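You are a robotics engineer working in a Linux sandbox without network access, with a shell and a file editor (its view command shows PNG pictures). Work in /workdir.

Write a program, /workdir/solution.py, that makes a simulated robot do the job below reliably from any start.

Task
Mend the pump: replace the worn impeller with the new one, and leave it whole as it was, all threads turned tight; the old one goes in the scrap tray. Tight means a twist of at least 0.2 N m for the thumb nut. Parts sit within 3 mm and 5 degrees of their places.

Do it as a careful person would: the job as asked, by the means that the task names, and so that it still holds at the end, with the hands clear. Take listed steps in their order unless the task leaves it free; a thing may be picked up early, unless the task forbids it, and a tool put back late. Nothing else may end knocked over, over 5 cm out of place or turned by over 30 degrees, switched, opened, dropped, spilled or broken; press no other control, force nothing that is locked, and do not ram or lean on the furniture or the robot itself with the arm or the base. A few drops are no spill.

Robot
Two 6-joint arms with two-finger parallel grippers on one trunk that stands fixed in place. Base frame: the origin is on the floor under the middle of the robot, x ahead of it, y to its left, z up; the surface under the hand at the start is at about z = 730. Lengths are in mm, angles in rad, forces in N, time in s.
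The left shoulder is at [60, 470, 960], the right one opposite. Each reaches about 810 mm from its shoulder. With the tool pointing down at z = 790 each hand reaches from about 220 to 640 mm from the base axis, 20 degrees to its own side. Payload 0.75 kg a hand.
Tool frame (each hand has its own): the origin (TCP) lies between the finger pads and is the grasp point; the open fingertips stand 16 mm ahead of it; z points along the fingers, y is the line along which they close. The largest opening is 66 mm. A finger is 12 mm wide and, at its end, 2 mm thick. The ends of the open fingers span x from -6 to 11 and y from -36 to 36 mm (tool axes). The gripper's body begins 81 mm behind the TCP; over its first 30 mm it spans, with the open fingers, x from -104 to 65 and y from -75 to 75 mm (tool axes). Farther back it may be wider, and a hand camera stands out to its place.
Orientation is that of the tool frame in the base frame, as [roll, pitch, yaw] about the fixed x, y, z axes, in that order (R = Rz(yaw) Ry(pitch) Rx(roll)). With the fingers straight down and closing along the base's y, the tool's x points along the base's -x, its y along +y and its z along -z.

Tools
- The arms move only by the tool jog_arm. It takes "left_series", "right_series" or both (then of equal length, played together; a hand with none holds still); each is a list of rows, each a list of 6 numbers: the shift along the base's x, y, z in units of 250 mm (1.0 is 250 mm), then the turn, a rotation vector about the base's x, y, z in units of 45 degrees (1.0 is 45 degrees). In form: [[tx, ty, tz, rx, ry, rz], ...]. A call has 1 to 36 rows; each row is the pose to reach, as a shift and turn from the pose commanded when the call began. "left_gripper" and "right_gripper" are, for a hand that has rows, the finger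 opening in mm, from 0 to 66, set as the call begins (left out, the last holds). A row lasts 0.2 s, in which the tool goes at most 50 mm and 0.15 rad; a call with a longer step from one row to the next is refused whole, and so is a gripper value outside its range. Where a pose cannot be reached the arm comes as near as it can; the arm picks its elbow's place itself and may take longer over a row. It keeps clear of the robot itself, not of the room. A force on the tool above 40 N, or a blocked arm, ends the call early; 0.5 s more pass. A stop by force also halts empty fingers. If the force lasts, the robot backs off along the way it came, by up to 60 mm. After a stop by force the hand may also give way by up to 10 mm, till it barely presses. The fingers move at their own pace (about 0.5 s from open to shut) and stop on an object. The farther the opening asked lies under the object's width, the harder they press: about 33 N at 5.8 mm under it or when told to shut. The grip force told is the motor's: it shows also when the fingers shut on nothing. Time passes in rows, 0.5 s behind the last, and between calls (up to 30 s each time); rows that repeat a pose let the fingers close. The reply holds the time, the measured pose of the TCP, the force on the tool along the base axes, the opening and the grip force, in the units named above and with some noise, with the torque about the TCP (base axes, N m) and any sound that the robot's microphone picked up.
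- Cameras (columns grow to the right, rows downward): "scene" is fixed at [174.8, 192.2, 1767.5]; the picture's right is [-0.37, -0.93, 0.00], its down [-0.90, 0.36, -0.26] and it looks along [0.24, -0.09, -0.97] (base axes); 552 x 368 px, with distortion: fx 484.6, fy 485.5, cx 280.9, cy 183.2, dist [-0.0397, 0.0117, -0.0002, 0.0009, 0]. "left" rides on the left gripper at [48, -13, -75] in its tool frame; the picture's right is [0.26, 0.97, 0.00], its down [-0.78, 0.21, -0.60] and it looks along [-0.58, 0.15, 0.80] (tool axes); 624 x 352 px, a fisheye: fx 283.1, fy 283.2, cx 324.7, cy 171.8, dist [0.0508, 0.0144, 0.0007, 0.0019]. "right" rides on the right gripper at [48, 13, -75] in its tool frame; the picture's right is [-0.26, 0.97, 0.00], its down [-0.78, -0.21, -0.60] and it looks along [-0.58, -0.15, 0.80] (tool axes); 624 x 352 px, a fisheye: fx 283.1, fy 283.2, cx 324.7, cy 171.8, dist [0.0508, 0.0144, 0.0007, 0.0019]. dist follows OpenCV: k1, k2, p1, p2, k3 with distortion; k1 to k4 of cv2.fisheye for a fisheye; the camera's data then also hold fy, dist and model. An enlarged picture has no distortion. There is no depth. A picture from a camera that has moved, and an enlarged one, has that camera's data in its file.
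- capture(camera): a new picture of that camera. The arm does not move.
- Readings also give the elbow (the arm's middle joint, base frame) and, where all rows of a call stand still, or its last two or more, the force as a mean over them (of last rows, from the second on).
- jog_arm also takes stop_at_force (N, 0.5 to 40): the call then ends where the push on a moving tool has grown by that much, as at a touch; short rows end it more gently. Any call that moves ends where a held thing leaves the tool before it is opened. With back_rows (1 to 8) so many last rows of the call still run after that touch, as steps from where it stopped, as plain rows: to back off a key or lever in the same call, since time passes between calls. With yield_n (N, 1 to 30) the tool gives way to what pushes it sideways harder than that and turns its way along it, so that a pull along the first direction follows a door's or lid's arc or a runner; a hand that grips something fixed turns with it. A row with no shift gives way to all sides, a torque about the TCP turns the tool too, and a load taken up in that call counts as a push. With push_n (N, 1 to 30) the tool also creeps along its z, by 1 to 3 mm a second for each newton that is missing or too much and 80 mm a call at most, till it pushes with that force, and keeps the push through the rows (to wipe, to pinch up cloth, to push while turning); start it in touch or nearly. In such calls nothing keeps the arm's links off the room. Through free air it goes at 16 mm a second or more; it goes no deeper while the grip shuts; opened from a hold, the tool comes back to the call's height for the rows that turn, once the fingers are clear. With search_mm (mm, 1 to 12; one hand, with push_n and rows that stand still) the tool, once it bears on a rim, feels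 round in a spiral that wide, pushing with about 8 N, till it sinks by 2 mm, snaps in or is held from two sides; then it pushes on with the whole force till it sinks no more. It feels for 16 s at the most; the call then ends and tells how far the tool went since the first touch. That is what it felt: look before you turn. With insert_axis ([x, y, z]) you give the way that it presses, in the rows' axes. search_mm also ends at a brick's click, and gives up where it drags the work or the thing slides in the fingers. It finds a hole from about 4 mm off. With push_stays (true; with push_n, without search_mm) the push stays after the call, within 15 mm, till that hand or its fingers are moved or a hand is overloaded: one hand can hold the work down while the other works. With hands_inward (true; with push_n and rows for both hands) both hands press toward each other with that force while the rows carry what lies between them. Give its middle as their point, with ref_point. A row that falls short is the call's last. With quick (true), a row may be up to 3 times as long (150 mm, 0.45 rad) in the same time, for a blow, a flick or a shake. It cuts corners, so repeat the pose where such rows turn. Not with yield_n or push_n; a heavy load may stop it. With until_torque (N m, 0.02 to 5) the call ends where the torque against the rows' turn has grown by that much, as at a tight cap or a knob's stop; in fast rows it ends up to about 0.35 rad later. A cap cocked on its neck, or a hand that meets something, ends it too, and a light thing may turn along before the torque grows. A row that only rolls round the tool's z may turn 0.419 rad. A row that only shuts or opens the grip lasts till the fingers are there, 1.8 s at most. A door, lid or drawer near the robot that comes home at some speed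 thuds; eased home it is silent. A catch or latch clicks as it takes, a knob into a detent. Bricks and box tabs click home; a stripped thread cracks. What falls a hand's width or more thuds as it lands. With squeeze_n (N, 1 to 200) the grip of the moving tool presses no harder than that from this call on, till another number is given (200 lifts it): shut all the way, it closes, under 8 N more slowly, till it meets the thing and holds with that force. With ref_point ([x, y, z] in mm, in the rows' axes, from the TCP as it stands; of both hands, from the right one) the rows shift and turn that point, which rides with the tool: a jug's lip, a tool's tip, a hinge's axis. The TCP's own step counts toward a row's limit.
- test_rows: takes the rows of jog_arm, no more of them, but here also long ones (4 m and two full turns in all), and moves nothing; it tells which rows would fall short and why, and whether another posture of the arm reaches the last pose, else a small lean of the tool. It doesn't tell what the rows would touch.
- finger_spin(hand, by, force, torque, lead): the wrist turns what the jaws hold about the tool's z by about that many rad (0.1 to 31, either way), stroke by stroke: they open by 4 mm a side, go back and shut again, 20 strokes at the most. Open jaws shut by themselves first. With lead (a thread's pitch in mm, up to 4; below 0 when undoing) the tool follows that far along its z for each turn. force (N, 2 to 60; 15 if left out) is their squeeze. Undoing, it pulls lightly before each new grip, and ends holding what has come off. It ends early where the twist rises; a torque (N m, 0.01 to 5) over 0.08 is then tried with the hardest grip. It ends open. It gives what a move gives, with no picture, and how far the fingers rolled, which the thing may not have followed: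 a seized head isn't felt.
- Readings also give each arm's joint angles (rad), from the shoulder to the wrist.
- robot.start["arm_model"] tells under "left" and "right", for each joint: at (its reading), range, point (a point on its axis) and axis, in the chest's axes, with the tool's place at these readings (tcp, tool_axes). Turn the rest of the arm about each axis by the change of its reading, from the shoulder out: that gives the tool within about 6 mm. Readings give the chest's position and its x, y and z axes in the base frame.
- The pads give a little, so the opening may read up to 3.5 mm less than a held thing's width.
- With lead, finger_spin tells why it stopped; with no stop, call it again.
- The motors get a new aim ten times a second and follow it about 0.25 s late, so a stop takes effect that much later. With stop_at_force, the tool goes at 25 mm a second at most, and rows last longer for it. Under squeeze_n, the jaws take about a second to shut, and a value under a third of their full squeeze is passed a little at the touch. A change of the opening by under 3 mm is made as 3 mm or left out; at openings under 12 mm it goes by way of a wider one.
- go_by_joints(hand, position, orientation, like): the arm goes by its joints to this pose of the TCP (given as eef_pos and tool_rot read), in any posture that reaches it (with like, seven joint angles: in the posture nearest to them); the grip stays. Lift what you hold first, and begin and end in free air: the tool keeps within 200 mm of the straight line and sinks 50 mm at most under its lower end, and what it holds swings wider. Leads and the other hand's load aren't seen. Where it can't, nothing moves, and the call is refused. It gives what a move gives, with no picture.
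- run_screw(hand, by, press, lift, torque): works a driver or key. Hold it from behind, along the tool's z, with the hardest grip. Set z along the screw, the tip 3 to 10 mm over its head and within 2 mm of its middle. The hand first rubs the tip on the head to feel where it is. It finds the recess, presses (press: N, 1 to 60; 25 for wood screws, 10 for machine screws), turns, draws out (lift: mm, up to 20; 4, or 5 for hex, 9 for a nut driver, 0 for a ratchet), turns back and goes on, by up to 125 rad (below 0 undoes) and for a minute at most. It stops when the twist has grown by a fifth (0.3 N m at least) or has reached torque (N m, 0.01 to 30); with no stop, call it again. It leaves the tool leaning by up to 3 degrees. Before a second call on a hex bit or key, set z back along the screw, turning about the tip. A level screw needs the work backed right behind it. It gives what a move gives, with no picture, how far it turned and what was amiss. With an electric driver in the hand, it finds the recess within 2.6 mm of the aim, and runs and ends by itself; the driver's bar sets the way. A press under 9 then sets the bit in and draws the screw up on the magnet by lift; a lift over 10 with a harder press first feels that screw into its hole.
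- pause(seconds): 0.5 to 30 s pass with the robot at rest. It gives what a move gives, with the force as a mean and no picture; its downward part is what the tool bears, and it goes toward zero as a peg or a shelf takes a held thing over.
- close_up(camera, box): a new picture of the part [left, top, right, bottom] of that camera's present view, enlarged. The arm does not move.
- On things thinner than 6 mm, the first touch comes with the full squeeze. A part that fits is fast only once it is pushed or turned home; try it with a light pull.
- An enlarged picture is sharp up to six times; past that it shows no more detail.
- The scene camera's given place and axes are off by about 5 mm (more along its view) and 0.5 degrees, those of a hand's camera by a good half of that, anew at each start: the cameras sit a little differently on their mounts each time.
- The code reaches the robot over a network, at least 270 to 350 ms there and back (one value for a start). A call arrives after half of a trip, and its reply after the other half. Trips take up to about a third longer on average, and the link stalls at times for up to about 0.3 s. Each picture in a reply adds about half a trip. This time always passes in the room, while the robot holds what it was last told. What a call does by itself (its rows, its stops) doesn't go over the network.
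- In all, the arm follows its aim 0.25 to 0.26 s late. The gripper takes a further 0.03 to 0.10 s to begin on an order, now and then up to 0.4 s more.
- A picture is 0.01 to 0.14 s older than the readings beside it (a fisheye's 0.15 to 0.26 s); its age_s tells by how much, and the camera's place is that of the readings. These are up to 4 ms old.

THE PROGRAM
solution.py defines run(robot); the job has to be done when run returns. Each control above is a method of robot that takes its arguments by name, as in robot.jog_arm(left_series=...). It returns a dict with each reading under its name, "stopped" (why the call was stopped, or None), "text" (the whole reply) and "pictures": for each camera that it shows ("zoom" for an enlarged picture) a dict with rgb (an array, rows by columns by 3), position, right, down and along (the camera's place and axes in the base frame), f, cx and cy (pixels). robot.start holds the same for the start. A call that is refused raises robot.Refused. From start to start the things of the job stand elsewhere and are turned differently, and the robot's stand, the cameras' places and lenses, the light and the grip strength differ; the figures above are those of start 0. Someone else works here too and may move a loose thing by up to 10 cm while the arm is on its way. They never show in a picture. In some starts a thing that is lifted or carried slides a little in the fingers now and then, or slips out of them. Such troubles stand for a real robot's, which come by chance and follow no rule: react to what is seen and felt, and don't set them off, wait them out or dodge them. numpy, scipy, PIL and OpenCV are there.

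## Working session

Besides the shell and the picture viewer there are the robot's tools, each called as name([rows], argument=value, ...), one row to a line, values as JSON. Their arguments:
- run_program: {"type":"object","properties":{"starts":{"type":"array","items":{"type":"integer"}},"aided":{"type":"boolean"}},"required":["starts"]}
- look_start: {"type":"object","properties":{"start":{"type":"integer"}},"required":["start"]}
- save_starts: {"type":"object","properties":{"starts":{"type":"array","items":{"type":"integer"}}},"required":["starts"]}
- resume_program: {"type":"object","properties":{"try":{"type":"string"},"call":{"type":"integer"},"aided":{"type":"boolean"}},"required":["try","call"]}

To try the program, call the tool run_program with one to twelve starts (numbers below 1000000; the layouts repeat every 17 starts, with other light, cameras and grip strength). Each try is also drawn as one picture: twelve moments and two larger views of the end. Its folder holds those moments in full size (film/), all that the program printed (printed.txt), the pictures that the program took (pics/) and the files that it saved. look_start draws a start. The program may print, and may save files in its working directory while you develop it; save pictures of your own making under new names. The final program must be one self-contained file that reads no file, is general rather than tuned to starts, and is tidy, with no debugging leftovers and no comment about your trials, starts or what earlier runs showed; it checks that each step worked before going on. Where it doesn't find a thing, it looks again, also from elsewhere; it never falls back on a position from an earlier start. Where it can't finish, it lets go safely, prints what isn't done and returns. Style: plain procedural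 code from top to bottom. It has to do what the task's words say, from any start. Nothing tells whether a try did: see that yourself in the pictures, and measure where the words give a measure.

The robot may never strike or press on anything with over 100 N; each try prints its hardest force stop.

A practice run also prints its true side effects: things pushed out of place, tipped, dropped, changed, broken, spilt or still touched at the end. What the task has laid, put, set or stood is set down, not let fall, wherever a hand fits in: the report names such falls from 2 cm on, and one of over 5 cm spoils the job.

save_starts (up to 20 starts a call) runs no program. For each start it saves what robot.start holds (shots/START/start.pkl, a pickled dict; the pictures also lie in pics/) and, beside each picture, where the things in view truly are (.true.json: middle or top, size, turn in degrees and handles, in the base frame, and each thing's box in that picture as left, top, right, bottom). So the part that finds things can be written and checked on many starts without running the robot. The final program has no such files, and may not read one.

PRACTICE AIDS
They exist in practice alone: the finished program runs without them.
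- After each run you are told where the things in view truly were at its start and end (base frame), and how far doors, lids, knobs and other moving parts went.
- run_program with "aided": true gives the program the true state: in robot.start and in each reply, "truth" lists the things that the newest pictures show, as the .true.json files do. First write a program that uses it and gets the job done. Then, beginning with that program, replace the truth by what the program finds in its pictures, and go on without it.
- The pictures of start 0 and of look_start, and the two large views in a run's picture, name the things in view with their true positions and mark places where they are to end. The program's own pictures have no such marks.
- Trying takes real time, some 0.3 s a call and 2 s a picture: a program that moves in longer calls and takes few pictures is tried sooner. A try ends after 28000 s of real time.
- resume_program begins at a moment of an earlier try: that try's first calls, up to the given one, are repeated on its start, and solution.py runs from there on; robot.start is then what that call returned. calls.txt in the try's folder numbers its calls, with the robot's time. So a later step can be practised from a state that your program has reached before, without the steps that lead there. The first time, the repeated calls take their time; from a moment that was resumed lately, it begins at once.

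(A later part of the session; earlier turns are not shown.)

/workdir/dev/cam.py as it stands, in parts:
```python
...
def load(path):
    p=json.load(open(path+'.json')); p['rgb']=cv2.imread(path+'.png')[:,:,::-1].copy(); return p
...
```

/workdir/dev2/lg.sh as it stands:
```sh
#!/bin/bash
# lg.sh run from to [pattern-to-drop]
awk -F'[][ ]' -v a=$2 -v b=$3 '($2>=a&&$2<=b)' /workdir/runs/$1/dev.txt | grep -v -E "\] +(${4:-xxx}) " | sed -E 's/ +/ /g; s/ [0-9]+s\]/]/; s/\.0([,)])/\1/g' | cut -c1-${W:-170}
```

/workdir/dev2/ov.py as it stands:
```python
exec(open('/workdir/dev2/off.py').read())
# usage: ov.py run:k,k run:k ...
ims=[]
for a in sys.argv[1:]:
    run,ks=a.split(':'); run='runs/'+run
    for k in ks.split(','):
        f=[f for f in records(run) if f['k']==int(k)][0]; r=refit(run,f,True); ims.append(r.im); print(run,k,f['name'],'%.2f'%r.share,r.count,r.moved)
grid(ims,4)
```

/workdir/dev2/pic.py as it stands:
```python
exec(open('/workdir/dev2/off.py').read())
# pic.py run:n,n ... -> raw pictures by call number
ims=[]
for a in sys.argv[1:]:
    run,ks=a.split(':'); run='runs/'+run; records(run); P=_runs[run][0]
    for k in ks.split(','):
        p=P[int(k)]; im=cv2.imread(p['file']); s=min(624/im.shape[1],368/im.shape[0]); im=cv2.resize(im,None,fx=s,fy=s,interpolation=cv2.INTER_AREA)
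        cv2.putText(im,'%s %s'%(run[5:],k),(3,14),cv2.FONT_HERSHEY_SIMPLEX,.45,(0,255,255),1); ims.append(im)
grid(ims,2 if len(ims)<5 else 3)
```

run_program(starts=[164,165,166,167,168,169,170,171,172,173,174,175], aided=true)

```text
start 164: the program ran to its end; ended at 1386 s after 637 calls; force stops 0; side effects: none; picture: runs/049_start164/film.png
truly, at the start (base frame, mm): new impeller middle [476.0, -158.0, 753.0], turned -29.0 degrees; pump cover middle [429.0, 130.0, 852.0], turned -90.0 degrees; inlet strainer middle [429.0, 130.0, 863.0], turned -90.0 degrees; thumb nut middle [429.0, 196.0, 858.0], turned -90.0 degrees; thumb nut middle [429.0, 64.0, 858.0], turned -90.0 degrees; scrap tray top [339.0, -140.0, 746.0], turned -90.0 degrees; coolant pump middle [436.0, 130.0, 802.0], turned -90.0 degrees; scrap tray middle [339.0, -140.0, 754.0], turned -90.0 degrees; pump board middle [409.0, 130.0, 742.0], turned -90.0 degrees; leaflet middle [711.0, 133.0, 863.0], turned -90.0 degrees
truly, at the end (base frame, mm): pump cover middle [429.0, 129.0, 852.0], turned -90.0 degrees; inlet strainer middle [429.0, 131.0, 863.0], turned -89.0 degrees; thumb nut middle [429.0, 196.0, 858.0], turned 167.0 degrees; thumb nut middle [429.0, 64.0, 858.0], turned 146.0 degrees; worn impeller middle [340.0, -139.0, 757.0], turned -136.0 degrees; scrap tray top [339.0, -140.0, 746.0], turned -90.0 degrees
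Trouble: the right thumb nut slipped out of the fingers.
Trouble: the left thumb nut slipped out of the fingers.
Trouble: the strainer slipped out of the fingers.
Trouble: the cover slipped out of the fingers.
Trouble: the hub cap slipped out of the fingers.
Trouble: the worn impeller slipped out of the fingers.
Trouble: the new impeller slipped out of the fingers.
Trouble: the right thumb nut slipped out of the fingers.
Trouble: the left thumb nut slipped out of the fingers.
The pump is mended.

start 165: the program ran to its end; ended at 1462 s after 641 calls; force stops 0; side effects: none; picture: runs/049_start165/film.png
truly, at the start (base frame, mm): new impeller middle [415.0, 36.0, 753.0], turned 177.0 degrees; pump cover middle [429.0, 180.0, 852.0], turned -90.0 degrees; inlet strainer middle [429.0, 180.0, 863.0], turned -90.0 degrees; thumb nut middle [429.0, 246.0, 858.0], turned -90.0 degrees; thumb nut middle [429.0, 114.0, 858.0], turned -90.0 degrees; scrap tray top [430.0, -117.0, 746.0], turned 40.0 degrees; coolant pump middle [436.0, 180.0, 802.0], turned -90.0 degrees; pump board middle [409.0, 180.0, 742.0], turned -90.0 degrees; scrap tray middle [430.0, -117.0, 754.0], turned 40.0 degrees
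truly, at the end (base frame, mm): pump cover middle [431.0, 178.0, 852.0], turned -90.0 degrees; inlet strainer middle [431.0, 178.0, 863.0], turned -90.0 degrees; thumb nut middle [431.0, 244.0, 858.0], turned 139.0 degrees; thumb nut middle [431.0, 112.0, 858.0], turned -60.0 degrees; worn impeller middle [432.0, -115.0, 757.0], turned 167.0 degrees; scrap tray top [430.0, -117.0, 746.0], turned 40.0 degrees
Trouble: the right thumb nut slipped out of the fingers.
Trouble: the strainer slipped out of the fingers.
Trouble: the worn impeller slipped out of the fingers.
Trouble: the new impeller slipped out of the fingers.
Trouble: the right thumb nut slipped out of the fingers.
The pump is mended.

start 166: the program ran to its end; ended at 1634 s after 729 calls; force stops 0; side effects: none; picture: runs/049_start166/film.png
truly, at the start (base frame, mm): new impeller middle [485.0, -155.0, 753.0], turned -34.0 degrees; pump cover middle [429.0, 130.0, 852.0], turned -90.0 degrees; inlet strainer middle [429.0, 130.0, 863.0], turned -90.0 degrees; thumb nut middle [429.0, 196.0, 858.0], turned -90.0 degrees; thumb nut middle [429.0, 64.0, 858.0], turned -90.0 degrees; scrap tray top [339.0, -140.0, 746.0], turned -90.0 degrees; scrap tray middle [339.0, -140.0, 754.0], turned -90.0 degrees; coolant pump middle [436.0, 130.0, 802.0], turned -90.0 degrees; pump board middle [409.0, 130.0, 742.0], turned -90.0 degrees
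truly, at the end (base frame, mm): pump cover middle [431.0, 129.0, 852.0], turned -90.0 degrees; inlet strainer middle [431.0, 129.0, 863.0], turned -90.0 degrees; thumb nut middle [430.0, 196.0, 858.0], turned 97.0 degrees; thumb nut middle [430.0, 64.0, 858.0], turned -178.0 degrees; worn impeller middle [339.0, -140.0, 757.0], turned -154.0 degrees; scrap tray top [339.0, -140.0, 746.0], turned -90.0 degrees
Trouble: the right thumb nut slipped out of the fingers.
Trouble: the left thumb nut slipped out of the fingers.
Trouble: the strainer slipped out of the fingers.
Trouble: the cover slipped out of the fingers.
Trouble: the hub cap is not where it was.
Trouble: the new impeller slipped out of the fingers.
Trouble: the hub cap is not where it was.
Trouble: the cover is not where it was.
Trouble: the right thumb nut slipped out of the fingers.
Trouble: the left thumb nut slipped out of the fingers.
The pump is mended.

start 167: the program ran to its end; ended at 1405 s after 634 calls; force stops 0; side effects: none; picture: runs/049_start167/film.png
truly, at the start (base frame, mm): new impeller middle [371.0, -63.0, 753.0], turned -10.0 degrees; pump cover middle [379.0, 80.0, 852.0], turned -90.0 degrees; inlet strainer middle [379.0, 80.0, 863.0], turned -90.0 degrees; thumb nut middle [379.0, 146.0, 858.0], turned -90.0 degrees; thumb nut middle [379.0, 14.0, 858.0], turned -90.0 degrees; scrap tray top [384.0, -207.0, 746.0], turned -71.0 degrees; coolant pump middle [386.0, 80.0, 802.0], turned -90.0 degrees; scrap tray middle [384.0, -207.0, 754.0], turned -71.0 degrees; pump board middle [359.0, 80.0, 742.0], turned -90.0 degrees; leaflet middle [682.0, 72.0, 863.0], turned -96.0 degrees
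truly, at the end (base frame, mm): pump cover middle [381.0, 78.0, 852.0], turned -90.0 degrees; inlet strainer middle [381.0, 78.0, 863.0], turned -90.0 degrees; thumb nut middle [380.0, 145.0, 858.0], turned 113.0 degrees; thumb nut middle [380.0, 13.0, 858.0], turned 138.0 degrees; worn impeller middle [385.0, -205.0, 757.0], turned -130.0 degrees; scrap tray top [384.0, -207.0, 746.0], turned -71.0 degrees
Trouble: the left thumb nut slipped out of the fingers.
Trouble: the cover slipped out of the fingers.
Trouble: the hub cap slipped out of the fingers.
Trouble: the worn impeller is not where it was.
Trouble: the cover slipped out of the fingers.
Trouble: the cover did not go on.
Trouble: the strainer slipped out of the fingers.
The pump is mended.

start 168: the program ran to its end; ended at 1005 s after 430 calls; force stops 0; side effects: impeller worn was dropped, not set down; picture: runs/049_start168/film.png
truly, at the start (base frame, mm): new impeller middle [477.0, -29.0, 753.0], turned -11.0 degrees; pump cover middle [429.0, 130.0, 852.0], turned -90.0 degrees; inlet strainer middle [429.0, 130.0, 863.0], turned -90.0 degrees; thumb nut middle [429.0, 196.0, 858.0], turned -90.0 degrees; thumb nut middle [429.0, 64.0, 858.0], turned -90.0 degrees; scrap tray top [339.0, -140.0, 746.0], turned -90.0 degrees; scrap tray middle [339.0, -140.0, 754.0], turned -90.0 degrees; coolant pump middle [436.0, 130.0, 802.0], turned -90.0 degrees; pump board middle [409.0, 130.0, 742.0], turned -90.0 degrees
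truly, at the end (base frame, mm): new impeller middle [477.0, -29.0, 753.0], turned -11.0 degrees; pump cover middle [481.0, 434.0, 754.0], turned -90.0 degrees; inlet strainer middle [349.0, 435.0, 759.0], turned -90.0 degrees; hub cap middle [502.0, 310.0, 749.0], turned -56.0 degrees; thumb nut middle [430.0, 310.0, 750.0], turned -163.0 degrees; thumb nut middle [300.0, 308.0, 750.0], turned -113.0 degrees; worn impeller middle [308.0, 0.0, 753.0], turned 25.0 degrees; scrap tray top [339.0, -140.0, 746.0], turned -90.0 degrees
Trouble: the right thumb nut slipped out of the fingers.
Trouble: the right thumb nut is not where it was.
Trouble: the left thumb nut slipped out of the fingers.
Trouble: the cover slipped out of the fingers.
Trouble: the worn impeller slipped out of the fingers.
Trouble: the worn impeller is not to be found.
Trouble: the worn impeller is not where it was.
Trouble: the fingers missed the worn impeller.
Trouble: the fingers missed the worn impeller.
Trouble: the fingers missed the worn impeller.
Trouble: the fingers missed the worn impeller.
Trouble: the fingers missed the worn impeller.
Not done: lay the worn impeller in the scrap tray; fit the new impeller; press on the hub cap; fit the cover; fit the strainer; tighten the right thumb nut; tighten the left thumb nut.

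start 169: the program ran to its end; ended at 2077 s after 706 calls; force stops 0; side effects: none; picture: runs/049_start169/film.png
truly, at the start (base frame, mm): new impeller middle [523.0, -236.0, 753.0], turned 24.0 degrees; pump cover middle [429.0, 80.0, 852.0], turned -90.0 degrees; inlet strainer middle [429.0, 80.0, 863.0], turned -90.0 degrees; thumb nut middle [429.0, 146.0, 858.0], turned -90.0 degrees; thumb nut middle [429.0, 14.0, 858.0], turned -90.0 degrees; scrap tray top [339.0, -190.0, 746.0], turned -90.0 degrees; coolant pump middle [436.0, 80.0, 802.0], turned -90.0 degrees; scrap tray middle [339.0, -190.0, 754.0], turned -90.0 degrees; pump board middle [409.0, 80.0, 742.0], turned -90.0 degrees; leaflet middle [715.0, 96.0, 863.0], turned -99.0 degrees
truly, at the end (base frame, mm): new impeller middle [430.0, 79.0, 831.0], turned 62.0 degrees; pump cover middle [564.0, 189.0, 754.0], turned -63.0 degrees; inlet strainer middle [363.0, 334.0, 759.0], turned -90.0 degrees; hub cap middle [430.0, 80.0, 849.0], turned 48.0 degrees; thumb nut middle [430.0, 258.0, 750.0], turned -174.0 degrees; thumb nut middle [371.0, 226.0, 750.0], turned -178.0 degrees; worn impeller middle [341.0, -188.0, 757.0], turned -106.0 degrees; scrap tray top [339.0, -190.0, 746.0], turned -90.0 degrees
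Trouble: the right thumb nut slipped out of the fingers.
Trouble: the left thumb nut slipped out of the fingers.
Trouble: the strainer slipped out of the fingers.
Trouble: the cover slipped out of the fingers.
Trouble: the worn impeller slipped out of the fingers.
Trouble: the new impeller slipped out of the fingers.
Trouble: the hub cap slipped out of the fingers.
Trouble: the cover slipped out of the fingers.
Trouble: the cover is not to be found.
Trouble: the cover is not to be found.
Trouble: the cover is not to be found.
Trouble: the cover is not to be found.
Trouble: the cover is not to be found.
Trouble: the cover is not to be found.
Trouble: the cover is not to be found.
Not done: fit the cover; fit the strainer; tighten the right thumb nut; tighten the left thumb nut.

start 170: the program ran to its end; ended at 1441 s after 654 calls; force stops 0; side effects: none; picture: runs/049_start170/film.png
truly, at the start (base frame, mm): new impeller middle [466.0, 67.0, 753.0], turned -151.0 degrees; pump cover middle [429.0, 230.0, 852.0], turned -90.0 degrees; inlet strainer middle [429.0, 230.0, 863.0], turned -90.0 degrees; thumb nut middle [429.0, 296.0, 858.0], turned -90.0 degrees; thumb nut middle [429.0, 164.0, 858.0], turned -90.0 degrees; scrap tray top [339.0, -40.0, 746.0], turned -90.0 degrees; scrap tray middle [339.0, -40.0, 754.0], turned -90.0 degrees; coolant pump middle [436.0, 230.0, 802.0], turned -90.0 degrees; pump board middle [409.0, 230.0, 742.0], turned -90.0 degrees
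truly, at the end (base frame, mm): pump cover middle [431.0, 228.0, 852.0], turned -90.0 degrees; inlet strainer middle [431.0, 228.0, 863.0], turned -90.0 degrees; thumb nut middle [430.0, 295.0, 858.0], turned 140.0 degrees; thumb nut middle [430.0, 163.0, 858.0], turned -156.0 degrees; worn impeller middle [340.0, -41.0, 757.0], turned -107.0 degrees; scrap tray top [339.0, -40.0, 746.0], turned -90.0 degrees; coolant pump middle [437.0, 229.0, 802.0], turned -90.0 degrees
Trouble: the right thumb nut slipped out of the fingers.
Trouble: the worn impeller slipped out of the fingers.
Trouble: the worn impeller is not where it was.
Trouble: the new impeller slipped out of the fingers.
Trouble: the cover slipped out of the fingers.
Trouble: the right thumb nut slipped out of the fingers.
The pump is mended.

start 171: the program ran to its end; ended at 877 s after 381 calls; force stops 0; side effects: none; picture: runs/049_start171/film.png
truly, at the start (base frame, mm): new impeller middle [470.0, -142.0, 753.0], turned 120.0 degrees; pump cover middle [429.0, 130.0, 852.0], turned -90.0 degrees; inlet strainer middle [429.0, 130.0, 863.0], turned -90.0 degrees; thumb nut middle [429.0, 196.0, 858.0], turned -90.0 degrees; thumb nut middle [429.0, 64.0, 858.0], turned -90.0 degrees; scrap tray top [339.0, -140.0, 746.0], turned -90.0 degrees; coolant pump middle [436.0, 130.0, 802.0], turned -90.0 degrees; pump board middle [409.0, 130.0, 742.0], turned -90.0 degrees; scrap tray middle [339.0, -140.0, 754.0], turned -90.0 degrees; leaflet middle [715.0, 63.0, 863.0], turned -94.0 degrees
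truly, at the end (base frame, mm): new impeller middle [384.0, -47.0, 767.0], turned 157.0 degrees; pump cover middle [482.0, 434.0, 754.0], turned -90.0 degrees; inlet strainer middle [349.0, 434.0, 759.0], turned -90.0 degrees; hub cap middle [503.0, 309.0, 749.0], turned -56.0 degrees; thumb nut middle [432.0, 225.0, 750.0], turned 152.0 degrees; thumb nut middle [359.0, 308.0, 750.0], turned 170.0 degrees; worn impeller middle [340.0, -139.0, 757.0], turned -139.0 degrees; scrap tray top [339.0, -140.0, 746.0], turned -90.0 degrees
Trouble: the right thumb nut slipped out of the fingers.
Trouble: the left thumb nut slipped out of the fingers.
Trouble: the cover slipped out of the fingers.
Trouble: the worn impeller slipped out of the fingers.
Trouble: the new impeller slipped out of the fingers.
Trouble: the new impeller is not where it was.
Trouble: the new impeller is not where it was.
Trouble: the new impeller is not where it was.
Trouble: the new impeller is not where it was.
Trouble: the new impeller is not where it was.
Trouble: the new impeller is not where it was.
Trouble: the new impeller is not where it was.
Not done: fit the new impeller; press on the hub cap; fit the cover; fit the strainer; tighten the right thumb nut; tighten the left thumb nut.

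start 172: the program ran to its end; ended at 2120 s after 798 calls; force stops 0; side effects: none; picture: runs/049_start172/film.png
truly, at the start (base frame, mm): new impeller middle [617.0, -195.0, 753.0], turned 136.0 degrees; pump cover middle [529.0, 130.0, 852.0], turned -90.0 degrees; inlet strainer middle [529.0, 130.0, 863.0], turned -90.0 degrees; thumb nut middle [529.0, 196.0, 858.0], turned -90.0 degrees; thumb nut middle [529.0, 64.0, 858.0], turned -90.0 degrees; scrap tray top [439.0, -140.0, 746.0], turned -90.0 degrees; coolant pump middle [536.0, 130.0, 802.0], turned -90.0 degrees; pump board middle [509.0, 130.0, 742.0], turned -90.0 degrees; scrap tray middle [439.0, -140.0, 754.0], turned -90.0 degrees
truly, at the end (base frame, mm): new impeller middle [530.0, 129.0, 831.0], turned -177.0 degrees; pump cover middle [530.0, 129.0, 852.0], turned -90.0 degrees; inlet strainer middle [405.0, 244.0, 769.0], turned -108.0 degrees; hub cap middle [529.0, 129.0, 849.0], turned -90.0 degrees; thumb nut middle [530.0, 309.0, 750.0], turned 171.0 degrees; thumb nut middle [461.0, 309.0, 750.0], turned 135.0 degrees; worn impeller middle [440.0, -140.0, 757.0], turned -121.0 degrees; scrap tray top [439.0, -140.0, 746.0], turned -90.0 degrees
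Trouble: the right thumb nut slipped out of the fingers.
Trouble: the cover slipped out of the fingers.
Trouble: the hub cap slipped out of the fingers.
Trouble: the new impeller slipped out of the fingers.
Trouble: the new impeller slipped out of the fingers.
Trouble: the left arm fell short: out of reach.
Trouble: the strainer slipped out of the fingers.
Trouble: the strainer is not where it was.
Trouble: the strainer is not where it was.
Trouble: the strainer is not where it was.
Trouble: the strainer is not where it was.
Trouble: the strainer is not where it was.
Trouble: the strainer is not where it was.
Trouble: the strainer is not where it was.
Not done: fit the strainer; tighten the right thumb nut; tighten the left thumb nut.

start 173: the program ran to its end; ended at 1578 s after 554 calls; force stops 0; side effects: none; picture: runs/049_start173/film.png
truly, at the start (base frame, mm): new impeller middle [624.0, -146.0, 752.0], turned -8.0 degrees; pump cover middle [479.0, 130.0, 852.0], turned -90.0 degrees; inlet strainer middle [479.0, 130.0, 863.0], turned -90.0 degrees; thumb nut middle [479.0, 196.0, 858.0], turned -90.0 degrees; thumb nut middle [479.0, 64.0, 858.0], turned -90.0 degrees; scrap tray top [480.0, -37.0, 746.0], turned 93.0 degrees; coolant pump middle [486.0, 130.0, 802.0], turned -90.0 degrees; scrap tray middle [480.0, -37.0, 754.0], turned 93.0 degrees; pump board middle [459.0, 130.0, 742.0], turned -90.0 degrees
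truly, at the end (base frame, mm): new impeller middle [480.0, 130.0, 831.0], turned 65.0 degrees; pump cover middle [592.0, 235.0, 754.0], turned -46.0 degrees; inlet strainer middle [397.0, 435.0, 759.0], turned -90.0 degrees; hub cap middle [479.0, 130.0, 849.0], turned -91.0 degrees; thumb nut middle [478.0, 310.0, 750.0], turned 174.0 degrees; thumb nut middle [409.0, 308.0, 750.0], turned 161.0 degrees; worn impeller middle [481.0, -37.0, 757.0], turned -144.0 degrees; scrap tray top [480.0, -37.0, 746.0], turned 93.0 degrees
Trouble: the left thumb nut slipped out of the fingers.
Trouble: the strainer slipped out of the fingers.
Trouble: the cover slipped out of the fingers.
Trouble: the worn impeller slipped out of the fingers.
Trouble: the new impeller slipped out of the fingers.
Trouble: the cover slipped out of the fingers.
Trouble: the cover is not where it was.
Trouble: the cover is not where it was.
Trouble: the cover is not where it was.
Trouble: the cover is not where it was.
Trouble: the cover is not where it was.
Trouble: the cover is not to be found.
Trouble: the cover is not to be found.
Not done: fit the cover; fit the strainer; tighten the right thumb nut; tighten the left thumb nut.

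start 174: the program ran to its end; ended at 2162 s after 934 calls; force stops 0; side effects: pump nut on the floor; picture: runs/049_start174/film.png
truly, at the start (base frame, mm): new impeller middle [446.0, -21.0, 753.0], turned -179.0 degrees; pump cover middle [429.0, 130.0, 852.0], turned -90.0 degrees; inlet strainer middle [429.0, 130.0, 863.0], turned -90.0 degrees; thumb nut middle [429.0, 196.0, 858.0], turned -90.0 degrees; thumb nut middle [429.0, 64.0, 858.0], turned -90.0 degrees; scrap tray top [339.0, -140.0, 746.0], turned -90.0 degrees; coolant pump middle [436.0, 130.0, 802.0], turned -90.0 degrees; scrap tray middle [339.0, -140.0, 754.0], turned -90.0 degrees; pump board middle [409.0, 130.0, 742.0], turned -90.0 degrees
truly, at the end (base frame, mm): pump cover middle [431.0, 128.0, 852.0], turned -90.0 degrees; inlet strainer middle [431.0, 128.0, 863.0], turned -90.0 degrees; thumb nut middle [380.0, 354.0, 755.0], turned -19.0 degrees; worn impeller middle [340.0, -139.0, 757.0], turned -101.0 degrees; scrap tray top [339.0, -140.0, 746.0], turned -90.0 degrees
Trouble: the right thumb nut slipped out of the fingers.
Trouble: the left thumb nut slipped out of the fingers.
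Trouble: the cover slipped out of the fingers.
Trouble: the new impeller is not where it was.
Trouble: the new impeller slipped out of the fingers.
Trouble: the cover slipped out of the fingers.
Trouble: the right thumb nut slipped out of the fingers.
Trouble: the right thumb nut is not where it was.
Trouble: the right thumb nut is not where it was.
Trouble: the right thumb nut is not to be found.
Trouble: the right thumb nut is not where it was.
Trouble: the right thumb nut is not where it was.
Trouble: the right thumb nut is not to be found.
Trouble: the right thumb nut is not to be found.
Not done: tighten the right thumb nut; tighten the left thumb nut.

start 175: the program ran to its end; ended at 949 s after 373 calls; force stops 0; side effects: impeller worn was dropped, not set down; picture: runs/049_start175/film.png
truly, at the start (base frame, mm): new impeller middle [538.0, -184.0, 753.0], turned 43.0 degrees; pump cover middle [429.0, 130.0, 852.0], turned -90.0 degrees; inlet strainer middle [429.0, 130.0, 863.0], turned -90.0 degrees; thumb nut middle [429.0, 196.0, 858.0], turned -90.0 degrees; thumb nut middle [429.0, 64.0, 858.0], turned -90.0 degrees; scrap tray top [339.0, -140.0, 746.0], turned -90.0 degrees; coolant pump middle [436.0, 130.0, 802.0], turned -90.0 degrees; scrap tray middle [339.0, -140.0, 754.0], turned -90.0 degrees; pump board middle [409.0, 130.0, 742.0], turned -90.0 degrees; leaflet middle [713.0, 110.0, 863.0], turned -86.0 degrees
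truly, at the end (base frame, mm): new impeller middle [538.0, -184.0, 753.0], turned 43.0 degrees; pump cover middle [480.0, 433.0, 754.0], turned -90.0 degrees; inlet strainer middle [350.0, 433.0, 759.0], turned -90.0 degrees; hub cap middle [501.0, 308.0, 749.0], turned -56.0 degrees; thumb nut middle [428.0, 225.0, 750.0], turned 175.0 degrees; thumb nut middle [358.0, 304.0, 755.0], turned 151.0 degrees; worn impeller middle [304.0, 11.0, 753.0], turned -5.0 degrees; scrap tray top [339.0, -140.0, 746.0], turned -90.0 degrees
Trouble: the right thumb nut slipped out of the fingers.
Trouble: the left thumb nut slipped out of the fingers.
Trouble: the cover slipped out of the fingers.
Trouble: the hub cap slipped out of the fingers.
Trouble: the worn impeller slipped out of the fingers.
Trouble: the worn impeller is not where it was.
Trouble: the worn impeller is not where it was.
Trouble: the worn impeller is not where it was.
Trouble: the worn impeller is not where it was.
Trouble: the worn impeller is not where it was.
Trouble: the worn impeller is not to be found.
Trouble: the worn impeller is not where it was.
Not done: lay the worn impeller in the scrap tray; fit the new impeller; press on the hub cap; fit the cover; fit the strainer; tighten the right thumb nut; tighten the left thumb nut.
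```

```bash
cd /workdir; python3 dev2/drops.py 049 2>&1 | grep -E "^==|\||t[1-9][0-9]" | cut -c1-170; python3 - <<'EOF'
import pickle,glob
for s,name in ((168,'worn'),(169,'cover'),(171,'new'),(172,'strainer'),(173,'cover'),(174,'nut'),(175,'worn')):
    L=pickle.load(open('/workdir/runs/049_start%d/log.pkl'%s,'rb')); last=None
    for l in L:
        t=[(t['centre'],t['tilt']) for t in l['r'].get('truth') or [] if 'centre' in t and name in t['name']]
        if t: last=t
    print(s,name,last)
EOF
```

```text
== 049_start164 The pump is mended.
   04 @146 cover(29,167,156) -> @158 z0 t0 [true +4,-8 z22 t11]
   11 @417 nut(-68,154,138) -> @424 z22 t178 [true +6,-4 z8 t180]
== 049_start165 The pump is mended.
   11 @426 nut(-60,103,140) -> @433 z21 t178 [true +6,+3 z8 t180]
== 049_start166 The pump is mended.
   04 @171 cover(23,135,153) -> @178 z-1 t58 [true -127,-174 z23 t12]
   05 | 197 set_down hub cap is not where it was
   08 | 339 set_down hub cap is not where it was
   09 | 373 pick cover is not where it was
   11 @498 nut(-77,171,134) -> @505 z4 t35 [true -16,+3 z10 t37]
== 049_start167 The pump is mended.
   06 | 235 pick worn impeller is not where it was
   09 @364 cover(-2,2,154) -> @370 z97 t0 [true -4,+6 z110 t0] | 390 insert cover did not go on
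== 049_start168 Not done: lay the worn impeller in the scrap tray; fit the n
   01 @61 nut(-34,55,160) -> @71 z135 t133 [true -10,+100 z116 t0] | 74 pick nut is not where it was
   02 @135 nut(-2,67,158) -> @142 z118 t24 [true +2,-4 z123 t24]
   06 @233 worn(-66,-61,154) | 273 search worn impeller is not to be found -> @300 z2 t0 [true +3,-1 z11 t180] | 315 pick worn impeller is not where it was | 359 pick fin
== 049_start169 Not done: fit the cover; fit the strainer; tighten the right
   06 | 240 scrap worn impeller slipped out of fingers
   09 @410 cover(12,93,155) | 454 search cover is not to be found | 496 search cover is not to be found | 538 search cover is not to be found | 580 search cover is not to
== 049_start170 The pump is mended.
   06 @208 worn(-98,-259,61) -> @239 z7 t0 [true -133,-102 z15 t0] | 246 pick worn impeller is not where it was
== 049_start171 Not done: fit the new impeller; press on the hub cap; fit th
   07 @322 new(-47,-197,150) -> @327 z6 t25 [true -2,+16 z25 t23] | 330 pick new impeller is not where it was | 338 pick new impeller is not where it was | 346 pick new i
== 049_start172 Not done: fit the strainer; tighten the right thumb nut; tig
   07 @418 new(88,-319,83) -> @425 z2 t0 [true -5,-6 z11 t0] | 464 insert new impeller slipped out of fingers
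   08 | 513 insert arm fell short: out of reach
   10 @598 strainer(-28,96,148) -> @608 z120 t29 [true -69,+200 z27 t90] | 611 pick strainer is not where it was | 647 pick strainer is not where it was | 682 pick strain
== 049_start173 Not done: fit the cover; fit the strainer; tighten the right
   04 | 173 park cover slipped out of fingers
   07 @271 new(146,-274,151) -> @276 z-1 t13 [true +2,-4 z8 t14]
   09 @371 cover(17,93,155) -> @380 z5 t22 [true -8,-0 z12 t180] | 384 pick cover is not where it was | 395 pick cover is not where it was | 425 pick cover is not where i
== 049_start174 Not done: tighten the right thumb nut; tighten the left thum
   02 @118 nut(-2,68,157) -> @138 z21 t177 [true -0,-2 z8 t180]
   07 | 307 pick new impeller is not where it was @322 new(-96,-137,150) -> @327 z1 t0 [true +2,-6 z11 t0]
   11 @473 nut(-51,72,141) -> @557 z139 t47 [true -45,+193 z13 t90] | 560 pick nut is not where it was | 632 pick nut is not where it was | 706 search nut is not to be fo
== 049_start175 Not done: lay the worn impeller in the scrap tray; fit the n
   01 @60 nut(-41,76,158) -> @67 z22 t178 [true +6,-1 z8 t180]
   06 @208 worn(-67,-60,150) -> @220 z0 t0 [true +2,-2 z11 t180] | 235 pick worn impeller is not where it was | 260 pick worn impeller is not where it was | 270 pick worn
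168 worn [([308.0, 0.0, 753.0], 180)]
169 cover [([564.0, 189.0, 754.0], 180)]
171 new [([384.0, -47.0, 767.0], 23)]
172 strainer [([405.0, 244.0, 769.0], 90)]
173 cover [([592.0, 235.0, 754.0], 180)]
174 nut [([380.0, 354.0, 755.0], 90), ([-59.0, 348.0, 10.0], 37)]
175 worn [([304.0, 11.0, 753.0], 180)]
```

```bash
cd /workdir && W=190 dev2/lg.sh 049_start166 184 206 "settle|fingers" | grep -v "share 0.[0-6]" | head -34; echo; W=190 dev2/lg.sh 049_start172 500 518 "settle|fingers" | grep -v "share 0.[0-6]" | head -24
```

```text
[185] TEXT heard: pop
[185] move left (442.3 120.3 884.4 | h -43.7 tilt -0.1 0) off [-0.68 0.74 -2.41 0.25 0.16 0.02] F [-0.5 1.4 -1. ] T [ 0.01 -0.07 -0.01] w 17.0 33
[186] move left (441.7 121.1 924.0 | h -43.7 tilt -0.3 0.3) off [-1.38 1.15 -5.02 0.32 0.33 -0.08] F [ 6.7 -6.2 0.3] T [ 0.08 0.09 -0.02] w 17.0 33
[187] move left (516.6 299.8 924.0 | h -9.1 tilt -0.1 -0.1) off [-2.87 0.01 -0.82 0.05 0.28 -0.09] F [-0.6 -1.3 -0.8] T [-0.01 0.13 0. ] w 17.0 33
[188] move left (516.6 299.8 791.4 | h -9.1 tilt -0.1 -0.1) off [ 2.38 0.61 -1.41 0.03 -0.17 -0.19] F [ 5.1 -1.6 -1.2] T [ 0.03 0.17 -0.01] w 17.0 33
[188] SET_DOWN left
[188] CHECK_GRASP left
[189] fit 209 hub cap share 0.95 n 82 (519.5 300.5 770.2 | h 33.9 tilt -0.5 0) moved [ 0.16 0.3 0.27 -0.05 -0.26 -0. ] [(505, 310, 777, -56, 0)]
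[189] fit 210 hub cap share 0.94 n 81 (519.6 300.6 770.5 | h 33.9 tilt -1.4 -0.3) moved [ 0.26 0.4 0.52 0.29 -1.18 -0. ] [(505, 310, 777, -56, 0)]
[190] move left (516.5 299.5 788.1 | h -9.1 tilt -0.4 -0) off [-0.34 0.67 1.25 0.16 0.12 0.27] F [-1.6 1.1 -0.7] T [0.01 0.07 0.02] w 17.0 33
[191] move left (516.5 299.5 777.1 | h -9.1 tilt -0.4 -0) off [-0.65 -0.3 -0.81 -0.12 0.35 0.2 ] F [ 0.4 0.1 -0.9] T [ 0.05 0.1 -0.01] w 17.0 33
[192] move left (516.5 299.5 768.1 | h -9.1 tilt -0.4 -0) off [ 1.46 -0.33 1.92 -0.21 -0.22 0.02] F [-1.1 0.6 1.8] T [ 0.08 0.06 -0.05] w 17.0 33
[193] move left (516.5 299.5 759.1 | h -9.1 tilt -0.4 -0) off [ 3.37 -0.32 9.42 -0.21 -0.91 -0.1 ] F [-2. 1.1 6.9] T [ 0.07 0.2 -0.01] w 17.0 33
[195] move left (520.7 298.6 780.3 | h -9.2 tilt 0.8 -0.6) off [-0.72 -0.19 -1.29 -0.08 0.24 0. ] F [ 4.7 -1.9 -1.4] T [ 0.07 0.11 -0.01] w 31.1 0
[196] move left (520.7 298.6 810.3 | h -9.2 tilt 0.8 -0.6) off [-1.55 0.17 -1.48 -0.2 0.15 -0.05] F [ 3.6 -0.5 -1.3] T [ 0.1 0.12 -0.02] w 65.9 0
[197] TROUBLE in set_down the hub cap is not where it was
[197] RECOVER
[199] move left (519.6 298.6 829.6 | h -9.3 tilt 0.7 -0.8) off [-1.71 0.45 -0.98 0.07 0.39 0.01] F [ 2.4 -0.4 -0.5] T [0.11 0.12 0. ] w 65.9 0
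[200] move left (517.9 299.1 924.0 | h -9.3 tilt 0.3 -0.7) off [-0.81 0.38 -1.31 0.09 0.32 0.02] F [ 0.3 -0.4 -1.7] T [ 0.03 0.06 -0.02] w 65.9 0
[200] SEARCH hub cap
[200] SPOT_FROM_HAND left hub cap
[201] move left (464.3 320.3 964.0 | h -20.5 tilt 0.0 0) off [ 2.96 -1.83 1.82 -0.19 -0.38 0.1 ] F [ 4.1 -0.9 0.8] T [0.09 0.13 0. ] w 65.9 0
[204] fit 268 hub cap share 0.76 n 55 (538.6 306.2 753.3 | h -179.7 tilt 4.1 -8.5) moved [-1.61 0. -0.66 -8.57 -4.13 0. ] [(524, 315, 751, -72, 90)]
[204] fit 281 hub cap share 0.71 n 56 (537.0 310.1 745.8 | h -139.1 tilt 32.1 -46.9) moved [ 0.28 -0.95 -2.21 3.69 8.11 -1.32] [(524, 315, 751, -72, 90)]
[204] fit 283 hub cap share 0.91 n 84 (528.9 304.0 757.6 | h 107.5 tilt 54.5 17.6) moved [-5.62 -0.32 9.55 -1.26 -0.27 -0.12] [(524, 315, 751, -72, 90)]
[204] fit 288 hub cap share 0.83 n 86 (544.2 307.4 750.2 | h 95.9 tilt -54.0 -18.5) moved [-1.73 -0.59 2.17 1.18 -4.1 0.92] [(524, 315, 751, -72, 90)]
[204] fit 291 hub cap share 0.70 n 37 (538.7 306.0 752.0 | h -38.2 tilt 24.9 -5) moved [ 0.92 -0.92 -1.38 2.49 -1.65 0.84] [(524, 315, 751, -72, 90)]
[204] fit 292 hub cap share 0.78 n 47 (539.3 305.2 751.1 | h 103.8 tilt 17.1 8) moved [ 0.64 1.06 -2.31 -10.81 -1.23 -6.56] [(524, 315, 751, -72, 90)]
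[204] fit 294 hub cap share 0.79 n 57 (539.8 306.8 754.6 | h 35.6 tilt -18.6 -15.2) moved [-2.82 -0.16 1.15 -7.68 -4.76 1.91] [(524, 315, 751, -72, 90)]
[204] TAKE_OFF hub cap
[204] CHECKPOINT 06 call 204
[204] SCRAP
[204] PARK left worn impeller
[204] PICK left worn impeller

[501] CHECKPOINT 08 call 501
[501] INSTALL hub cap
[501] PICK left hub cap
[502] move left (526.3 135.6 924.0 | h -36.8 tilt 7.1 -4.8) off [ 1.2 -0.21 0.06 -0.23 -0.28 -0.06] F [ 3.2 -2.3 0.3] T [0.02 0. 0.02] w 66.0 0
[503] move left (604.3 311.7 924.0 | h -5.4 tilt 0.0 0) off [-0.61 0.56 -1.77 -0.08 0.17 -0.04] F [ 0.1 0.5 -0.6] T [-0.02 0.01 0. ] w 66.0 0
[504] move left (604.3 311.7 802.7 | h -5.4 tilt 0.0 0) off [-0.86 0.24 -1.46 0.13 0.16 -0.1 ] F [-6.4 1.8 -1.6] T [-0.01 -0.13 0.02] w 66.0 0
[505] fit 101 hub cap share 0.99 n 110 (604.5 311.9 741.5 | h 44.9 tilt -0.0 0) moved [ 0.2 0.24 -0.27 -0. -0. 3.55] [(602, 309, 749, -59, 0)]
[506] move left (604.5 311.9 776.5 | h -5.4 tilt 0.0 0) off [ 0.3 -0.58 -0.5 -0.18 -0.11 0.01] F [ 4.5 -1. -0.7] T [0.02 0.12 0.01] w 31.0 0
[507] move left (604.5 311.9 760.5 | h -5.4 tilt 0.0 0) off [ 0.2 -0.13 0.45 0. 0.01 -0.04] F [-2.5 1.6 -0.6] T [ 0.02 -0.16 0.04] w 31.0 0
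[509] move left (604.1 312.0 776.3 | h -5.4 tilt -0.2 0.1) off [ 0.33 -0.41 -0.2 -0. 0.1 0.04] F [-0.8 0.5 -0.1] T [-0.01 -0.11 -0.03] w 16.8 33
[509] INSERT left
[510] move left (604.4 311.6 924.0 | h -5.4 tilt -0.3 0.1) off [ 1.04 1.15 -0. 0.08 -0.15 0.29] F [ 8.9 -1.6 1.7] T [-0.01 0.12 0.01] w 16.8 33
[511] move left (605.5 312.7 935.0 | h 73.3 tilt 0.0 0) off [ 0.45 -0.42 5.35 -0.38 -0.57 -0.01] F [ 6.2 -1.3 1.8] T [0.07 0.13 0.01] w 16.8 32
[512] TEXT left hand out of reach, approached as far as the arm can: row 28 (row 28: joint 2 at its end (1 is at the shoulder); short by 12.0 mm and 0.052 rad)
[513] TROUBLE in insert the left arm fell short: out of reach
[513] RECOVER
[513] INSTALL hub cap
[513] PARK left hub cap
[515] move left (377.2 263.9 924.0 | h -34.2 tilt -0.1 0.1) off [ 1.78 -0.22 0.2 0.06 -0.09 0.09] F [ 2.4 -1.1 -0.8] T [ 0.05 0.12 -0.03] w 16.8 33
[516] move left (377.2 263.9 791.9 | h -34.2 tilt -0.1 0.1) off [ 0.14 -0.95 0.38 -0.06 0.04 0.01] F [ 1.4 -0.8 0.4] T [0.01 0.07 0.02] w 16.8 33
[516] SET_DOWN left
[516] CHECK_GRASP left
[517] fit 102 hub cap share 0.99 n 77 (377.8 263.0 772.8 | h 16.1 tilt -0.1 -0) moved [ 0.19 0.06 -0.03 0.01 -0.15 -0. ] [(375, 258, 780, -88, 1)]
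[517] fit 103 hub cap share 0.97 n 75 (378.1 263.1 772.7 | h 16.1 tilt -1.1 -0.4) moved [ 0.54 0.13 -0.2 0.42 -1.16 -0. ] [(375, 258, 780, -88, 1)]
```

```bash
cd /workdir && W=170 dev2/lg.sh 049_start171 322 331 "settle|fingers" | grep -v "share 0.[0-2]" | head -34; python3 dev2/pic.py 049_start171:327,330 049_start168:$(grep -E "fit .*worn" runs/049_start168/dev.txt | awk -F'[][ ]' '$2>340&&$2<359{print $2}' | tail -1) 049_start173:384 2>&1 | tail -2
```

```text
[322] DROP new impeller row 21 from (-46.9 -196.7 149.8 | h 27.7 tilt 0.3 0.5)
[324] TROUBLE in park the new impeller slipped out of the fingers
[324] RECOVER
[325] SEARCH new impeller
[325] SPOT_FROM_HAND right new impeller
[326] move right (306.7 -89.6 964.0 | h 57.1 tilt 0.0 0) off [ 0.36 1.15 1.4 0.37 -0.12 0.11] F [1.4 1.5 0.6] T [ 0. 0. -0.02] w 66.0 0
[327] fit 99 new impeller share 0.45 n 46 (424.2 120.4 819.9 | h -0.3 tilt -4.0 3.3) moved [-3.8 2.67 0.24 -3.27 -3.96 -0. ] [(384, -47, 767, 157, 23)]
[327] fit 101 new impeller share 0.43 n 45 (424.3 120.7 819.6 | h -0.3 tilt -3.6 3.1) moved [ -3.07 2.95 -0.12 -3.12 -17.92 0.37] [(384, -47, 767, 157, 23)]
[327] fit 103 new impeller share 0.40 n 37 (422.7 118.3 819.7 | h -0.2 tilt -5.8 0.4) moved [-5.92 0.55 -0.03 -0.42 8.55 -0.04] [(384, -47, 767, 157, 23)]
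[327] fit 104 new impeller share 0.31 n 26 (444.3 129.7 824.7 | h -0.1 tilt -8.7 -17.7) moved [ 16.33 10.55 4.63 -16.26 -8.54 -2.51] [(384, -47, 767, 157, 23)]
[327] fit 111 new impeller share 0.56 n 84 (386.0 -62.5 748.0 | h -4.5 tilt -0.6 23.8) moved [ -0.35 1.85 5.99 -24.47 -1.62 -4.47] [(384, -47, 767, 157, 23)]
[327] fit 112 new impeller share 0.39 n 52 (380.7 -67.3 745.5 | h -0.2 tilt -3.3 -10.6) moved [-5.65 -3.54 3.44 -3.64 -3.24 -0.61] [(384, -47, 767, 157, 23)]
[327] fit 113 new impeller share 0.35 n 48 (383.6 -54.8 744.2 | h -1.4 tilt 7.7 6.9) moved [-2.13 9.61 2.15 -7.19 -6.67 -0.47] [(384, -47, 767, 157, 23)]
[327] fit 114 new impeller share 0.57 n 86 (386.1 -62.7 748.0 | h -4.9 tilt -0.6 24.2) moved [ -0.34 2.28 5.96 -10.68 -2.31 -4.59] [(384, -47, 767, 157, 23)]
[327] fit 115 new impeller share 0.54 n 61 (385.2 -72.8 746.1 | h 0.5 tilt -12.4 -5.4) moved [-1.84 -8.46 4.04 5.25 1.76 1.12] [(384, -47, 767, 157, 23)]
[327] fit 116 new impeller share 0.34 n 49 (380.1 -66.0 742.2 | h -0.0 tilt -2.4 -25.1) moved [-6.3 -3.09 -0.2 -8.41 -2.34 -0.73] [(384, -47, 767, 157, 23)]
[327] fit 117 new impeller share 0.39 n 48 (380.6 -66.7 740.6 | h 0.4 tilt 3.1 -9.2) moved [ -4.6 -3.09 -1.82 -8.03 -26.56 -1.49] [(384, -47, 767, 157, 23)]
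[327] fit 118 new impeller share 0.31 n 47 (373.5 -71.6 741.1 | h -0.4 tilt 26.5 28.6) moved [-11.69 -6.52 -1.33 -13.77 -0.29 3.33] [(384, -47, 767, 157, 23)]
[327] fit 119 new impeller share 0.54 n 84 (386.3 -62.9 747.4 | h 4.0 tilt -0.6 25.1) moved [-0.06 2.83 4.96 8.35 1.42 3.61] [(384, -47, 767, 157, 23)]
[327] fit 120 new impeller share 0.34 n 45 (386.5 -67.8 741.6 | h 0.1 tilt -21.0 17.1) moved [-1.1 -2.78 -0.83 -0.45 7.82 -1.25] [(384, -47, 767, 157, 23)]
[327] fit 121 new impeller share 0.38 n 37 (385.1 -72.0 744.0 | h 0.4 tilt -21.9 -11.2) moved [-2.54 -8.32 1.59 -5.74 7.06 -0.05] [(384, -47, 767, 157, 23)]
[327] FOUND new impeller (386.1 -62.7 748.0 | h -4.9 tilt -0.6 24.2) tilt 25 [(384, -47, 767, 157, 23)]
[327] INSTALL new impeller
[327] PARK right new impeller
[327] PICK right new impeller
[328] move right (385.8 -54.9 965.7 | h -74.0 tilt 0.0 0) off [-1.21 0.26 -1.63 -0.26 0.19 -0.08] F [-4.1 -5.4 -3.3] T [ 0.12 -0.07 0.02] w 66.0 0
[329] move right (385.8 -54.9 817.8 | h -74.0 tilt 0.0 0) off [ 0.33 0.37 -0.53 0.04 -0.04 0.07] F [ 1.6 2.4 -0.3] T [-0.07 0.07 0.02] w 66.0 0
[330] fit 122 new impeller share 0.33 n 46 (381.9 -64.4 755.8 | h -4.9 tilt -0.8 22.8) moved [-4.16 -1.68 7.72 1.54 -0.2 0.06] [(384, -47, 767, 157, 23)]
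[330] fit 126 new impeller share 0.34 n 47 (381.9 -64.4 755.8 | h -5.0 tilt -0.9 22.7) moved [-4.11 -2.14 7.88 -9.07 -0.87 0.11] [(384, -47, 767, 157, 23)]
[330] fit 131 new impeller share 0.34 n 48 (381.9 -64.4 755.8 | h -5.1 tilt -0.9 22.9) moved [-4.11 -1.33 7.53 10.83 -0.9 0.17] [(384, -47, 767, 157, 23)]
[330] fit 132 new impeller share 0.30 n 37 (382.4 -64.2 753.8 | h -5.0 tilt -17.4 19.2) moved [-4.88 -1.82 5.61 -2.41 11.38 -2.47] [(384, -47, 767, 157, 23)]
[330] TROUBLE in pick the new impeller is not where it was
[330] RECOVER
```

```bash
cd /workdir && W=170 dev2/lg.sh 049_start166 171 179 "settle|fingers" | grep -v "share 0.[0-3]" | head -20; python3 dev2/ov.py 049_start171:114,122 049_start166:$(grep -E "fit .*cover" runs/049_start166/dev.txt | awk -F'[][ ]' '$2==178' | sort -k8 -r | head -1 | sed -E 's/.*fit ([0-9]+).*/\1/'); cp v.png v2.png; python3 dev2/pic.py 049_start171:330 049_start173:384 049_start175:235 049_start172:608
```

```text
[171] DROP cover row 19 from (22.8 135.4 152.7 | h 0.1 tilt 0.2 0)
[173] TROUBLE in park the cover slipped out of the fingers
[173] RECOVER
[174] SEARCH cover
[174] SPOT_FROM_HAND left cover
[175] move left (422.4 332.3 964.0 | h -21.0 tilt 0.0 0) off [ 0.38 -1.08 0.7 -0.14 -0.03 -0.12] F [ 2.4 -1. 0.4] T [ 0.02 -0.09 0. ] w 65.9 0
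[176] SPOT_FROM_HAND left cover
[177] move left (430.1 275.3 964.0 | h 36.3 tilt 0.0 0) off [-2.45 1.07 -0.48 0.34 0.42 -0.04] F [-0.6 0.7 -1. ] T [0.03 0.02 0. ] w 65.9 0
[178] fit 207 cover share 0.59 n 91 (584.6 445.0 741.4 | h 169.6 tilt 48.4 -0.4) moved [-0.58 0.02 -0.04 -0.23 0.55 0.17] [(458, 271, 765, -98, 12)]
[178] FOUND cover (584.6 445.0 741.4 | h 169.6 tilt 48.4 -0.4) tilt 58 [(458, 271, 765, -98, 12)]
[178] TAKE_OFF cover
[178] CHECKPOINT 05 call 178
[178] TAKE_OFF hub cap
[178] PARK left hub cap
[178] PICK left hub cap
[179] move left (443.0 120.5 963.1 | h -43.6 tilt 0.0 0) off [-0.88 1.46 -1.41 0.27 0.18 -0.03] F [-0.4 0. -0.1] T [0.03 0.11 0.06] w 65.9 0
runs/049_start171 114 new impeller 0.57 86 [ -0.34   2.28   5.96 -10.68  -2.31  -4.59]
runs/049_start171 122 new impeller 0.33 46 [-4.16 -1.68  7.72  1.54 -0.2   0.06]
runs/049_start166 207 cover 0.59 91 [-0.58  0.02 -0.04 -0.23  0.55  0.17]
```

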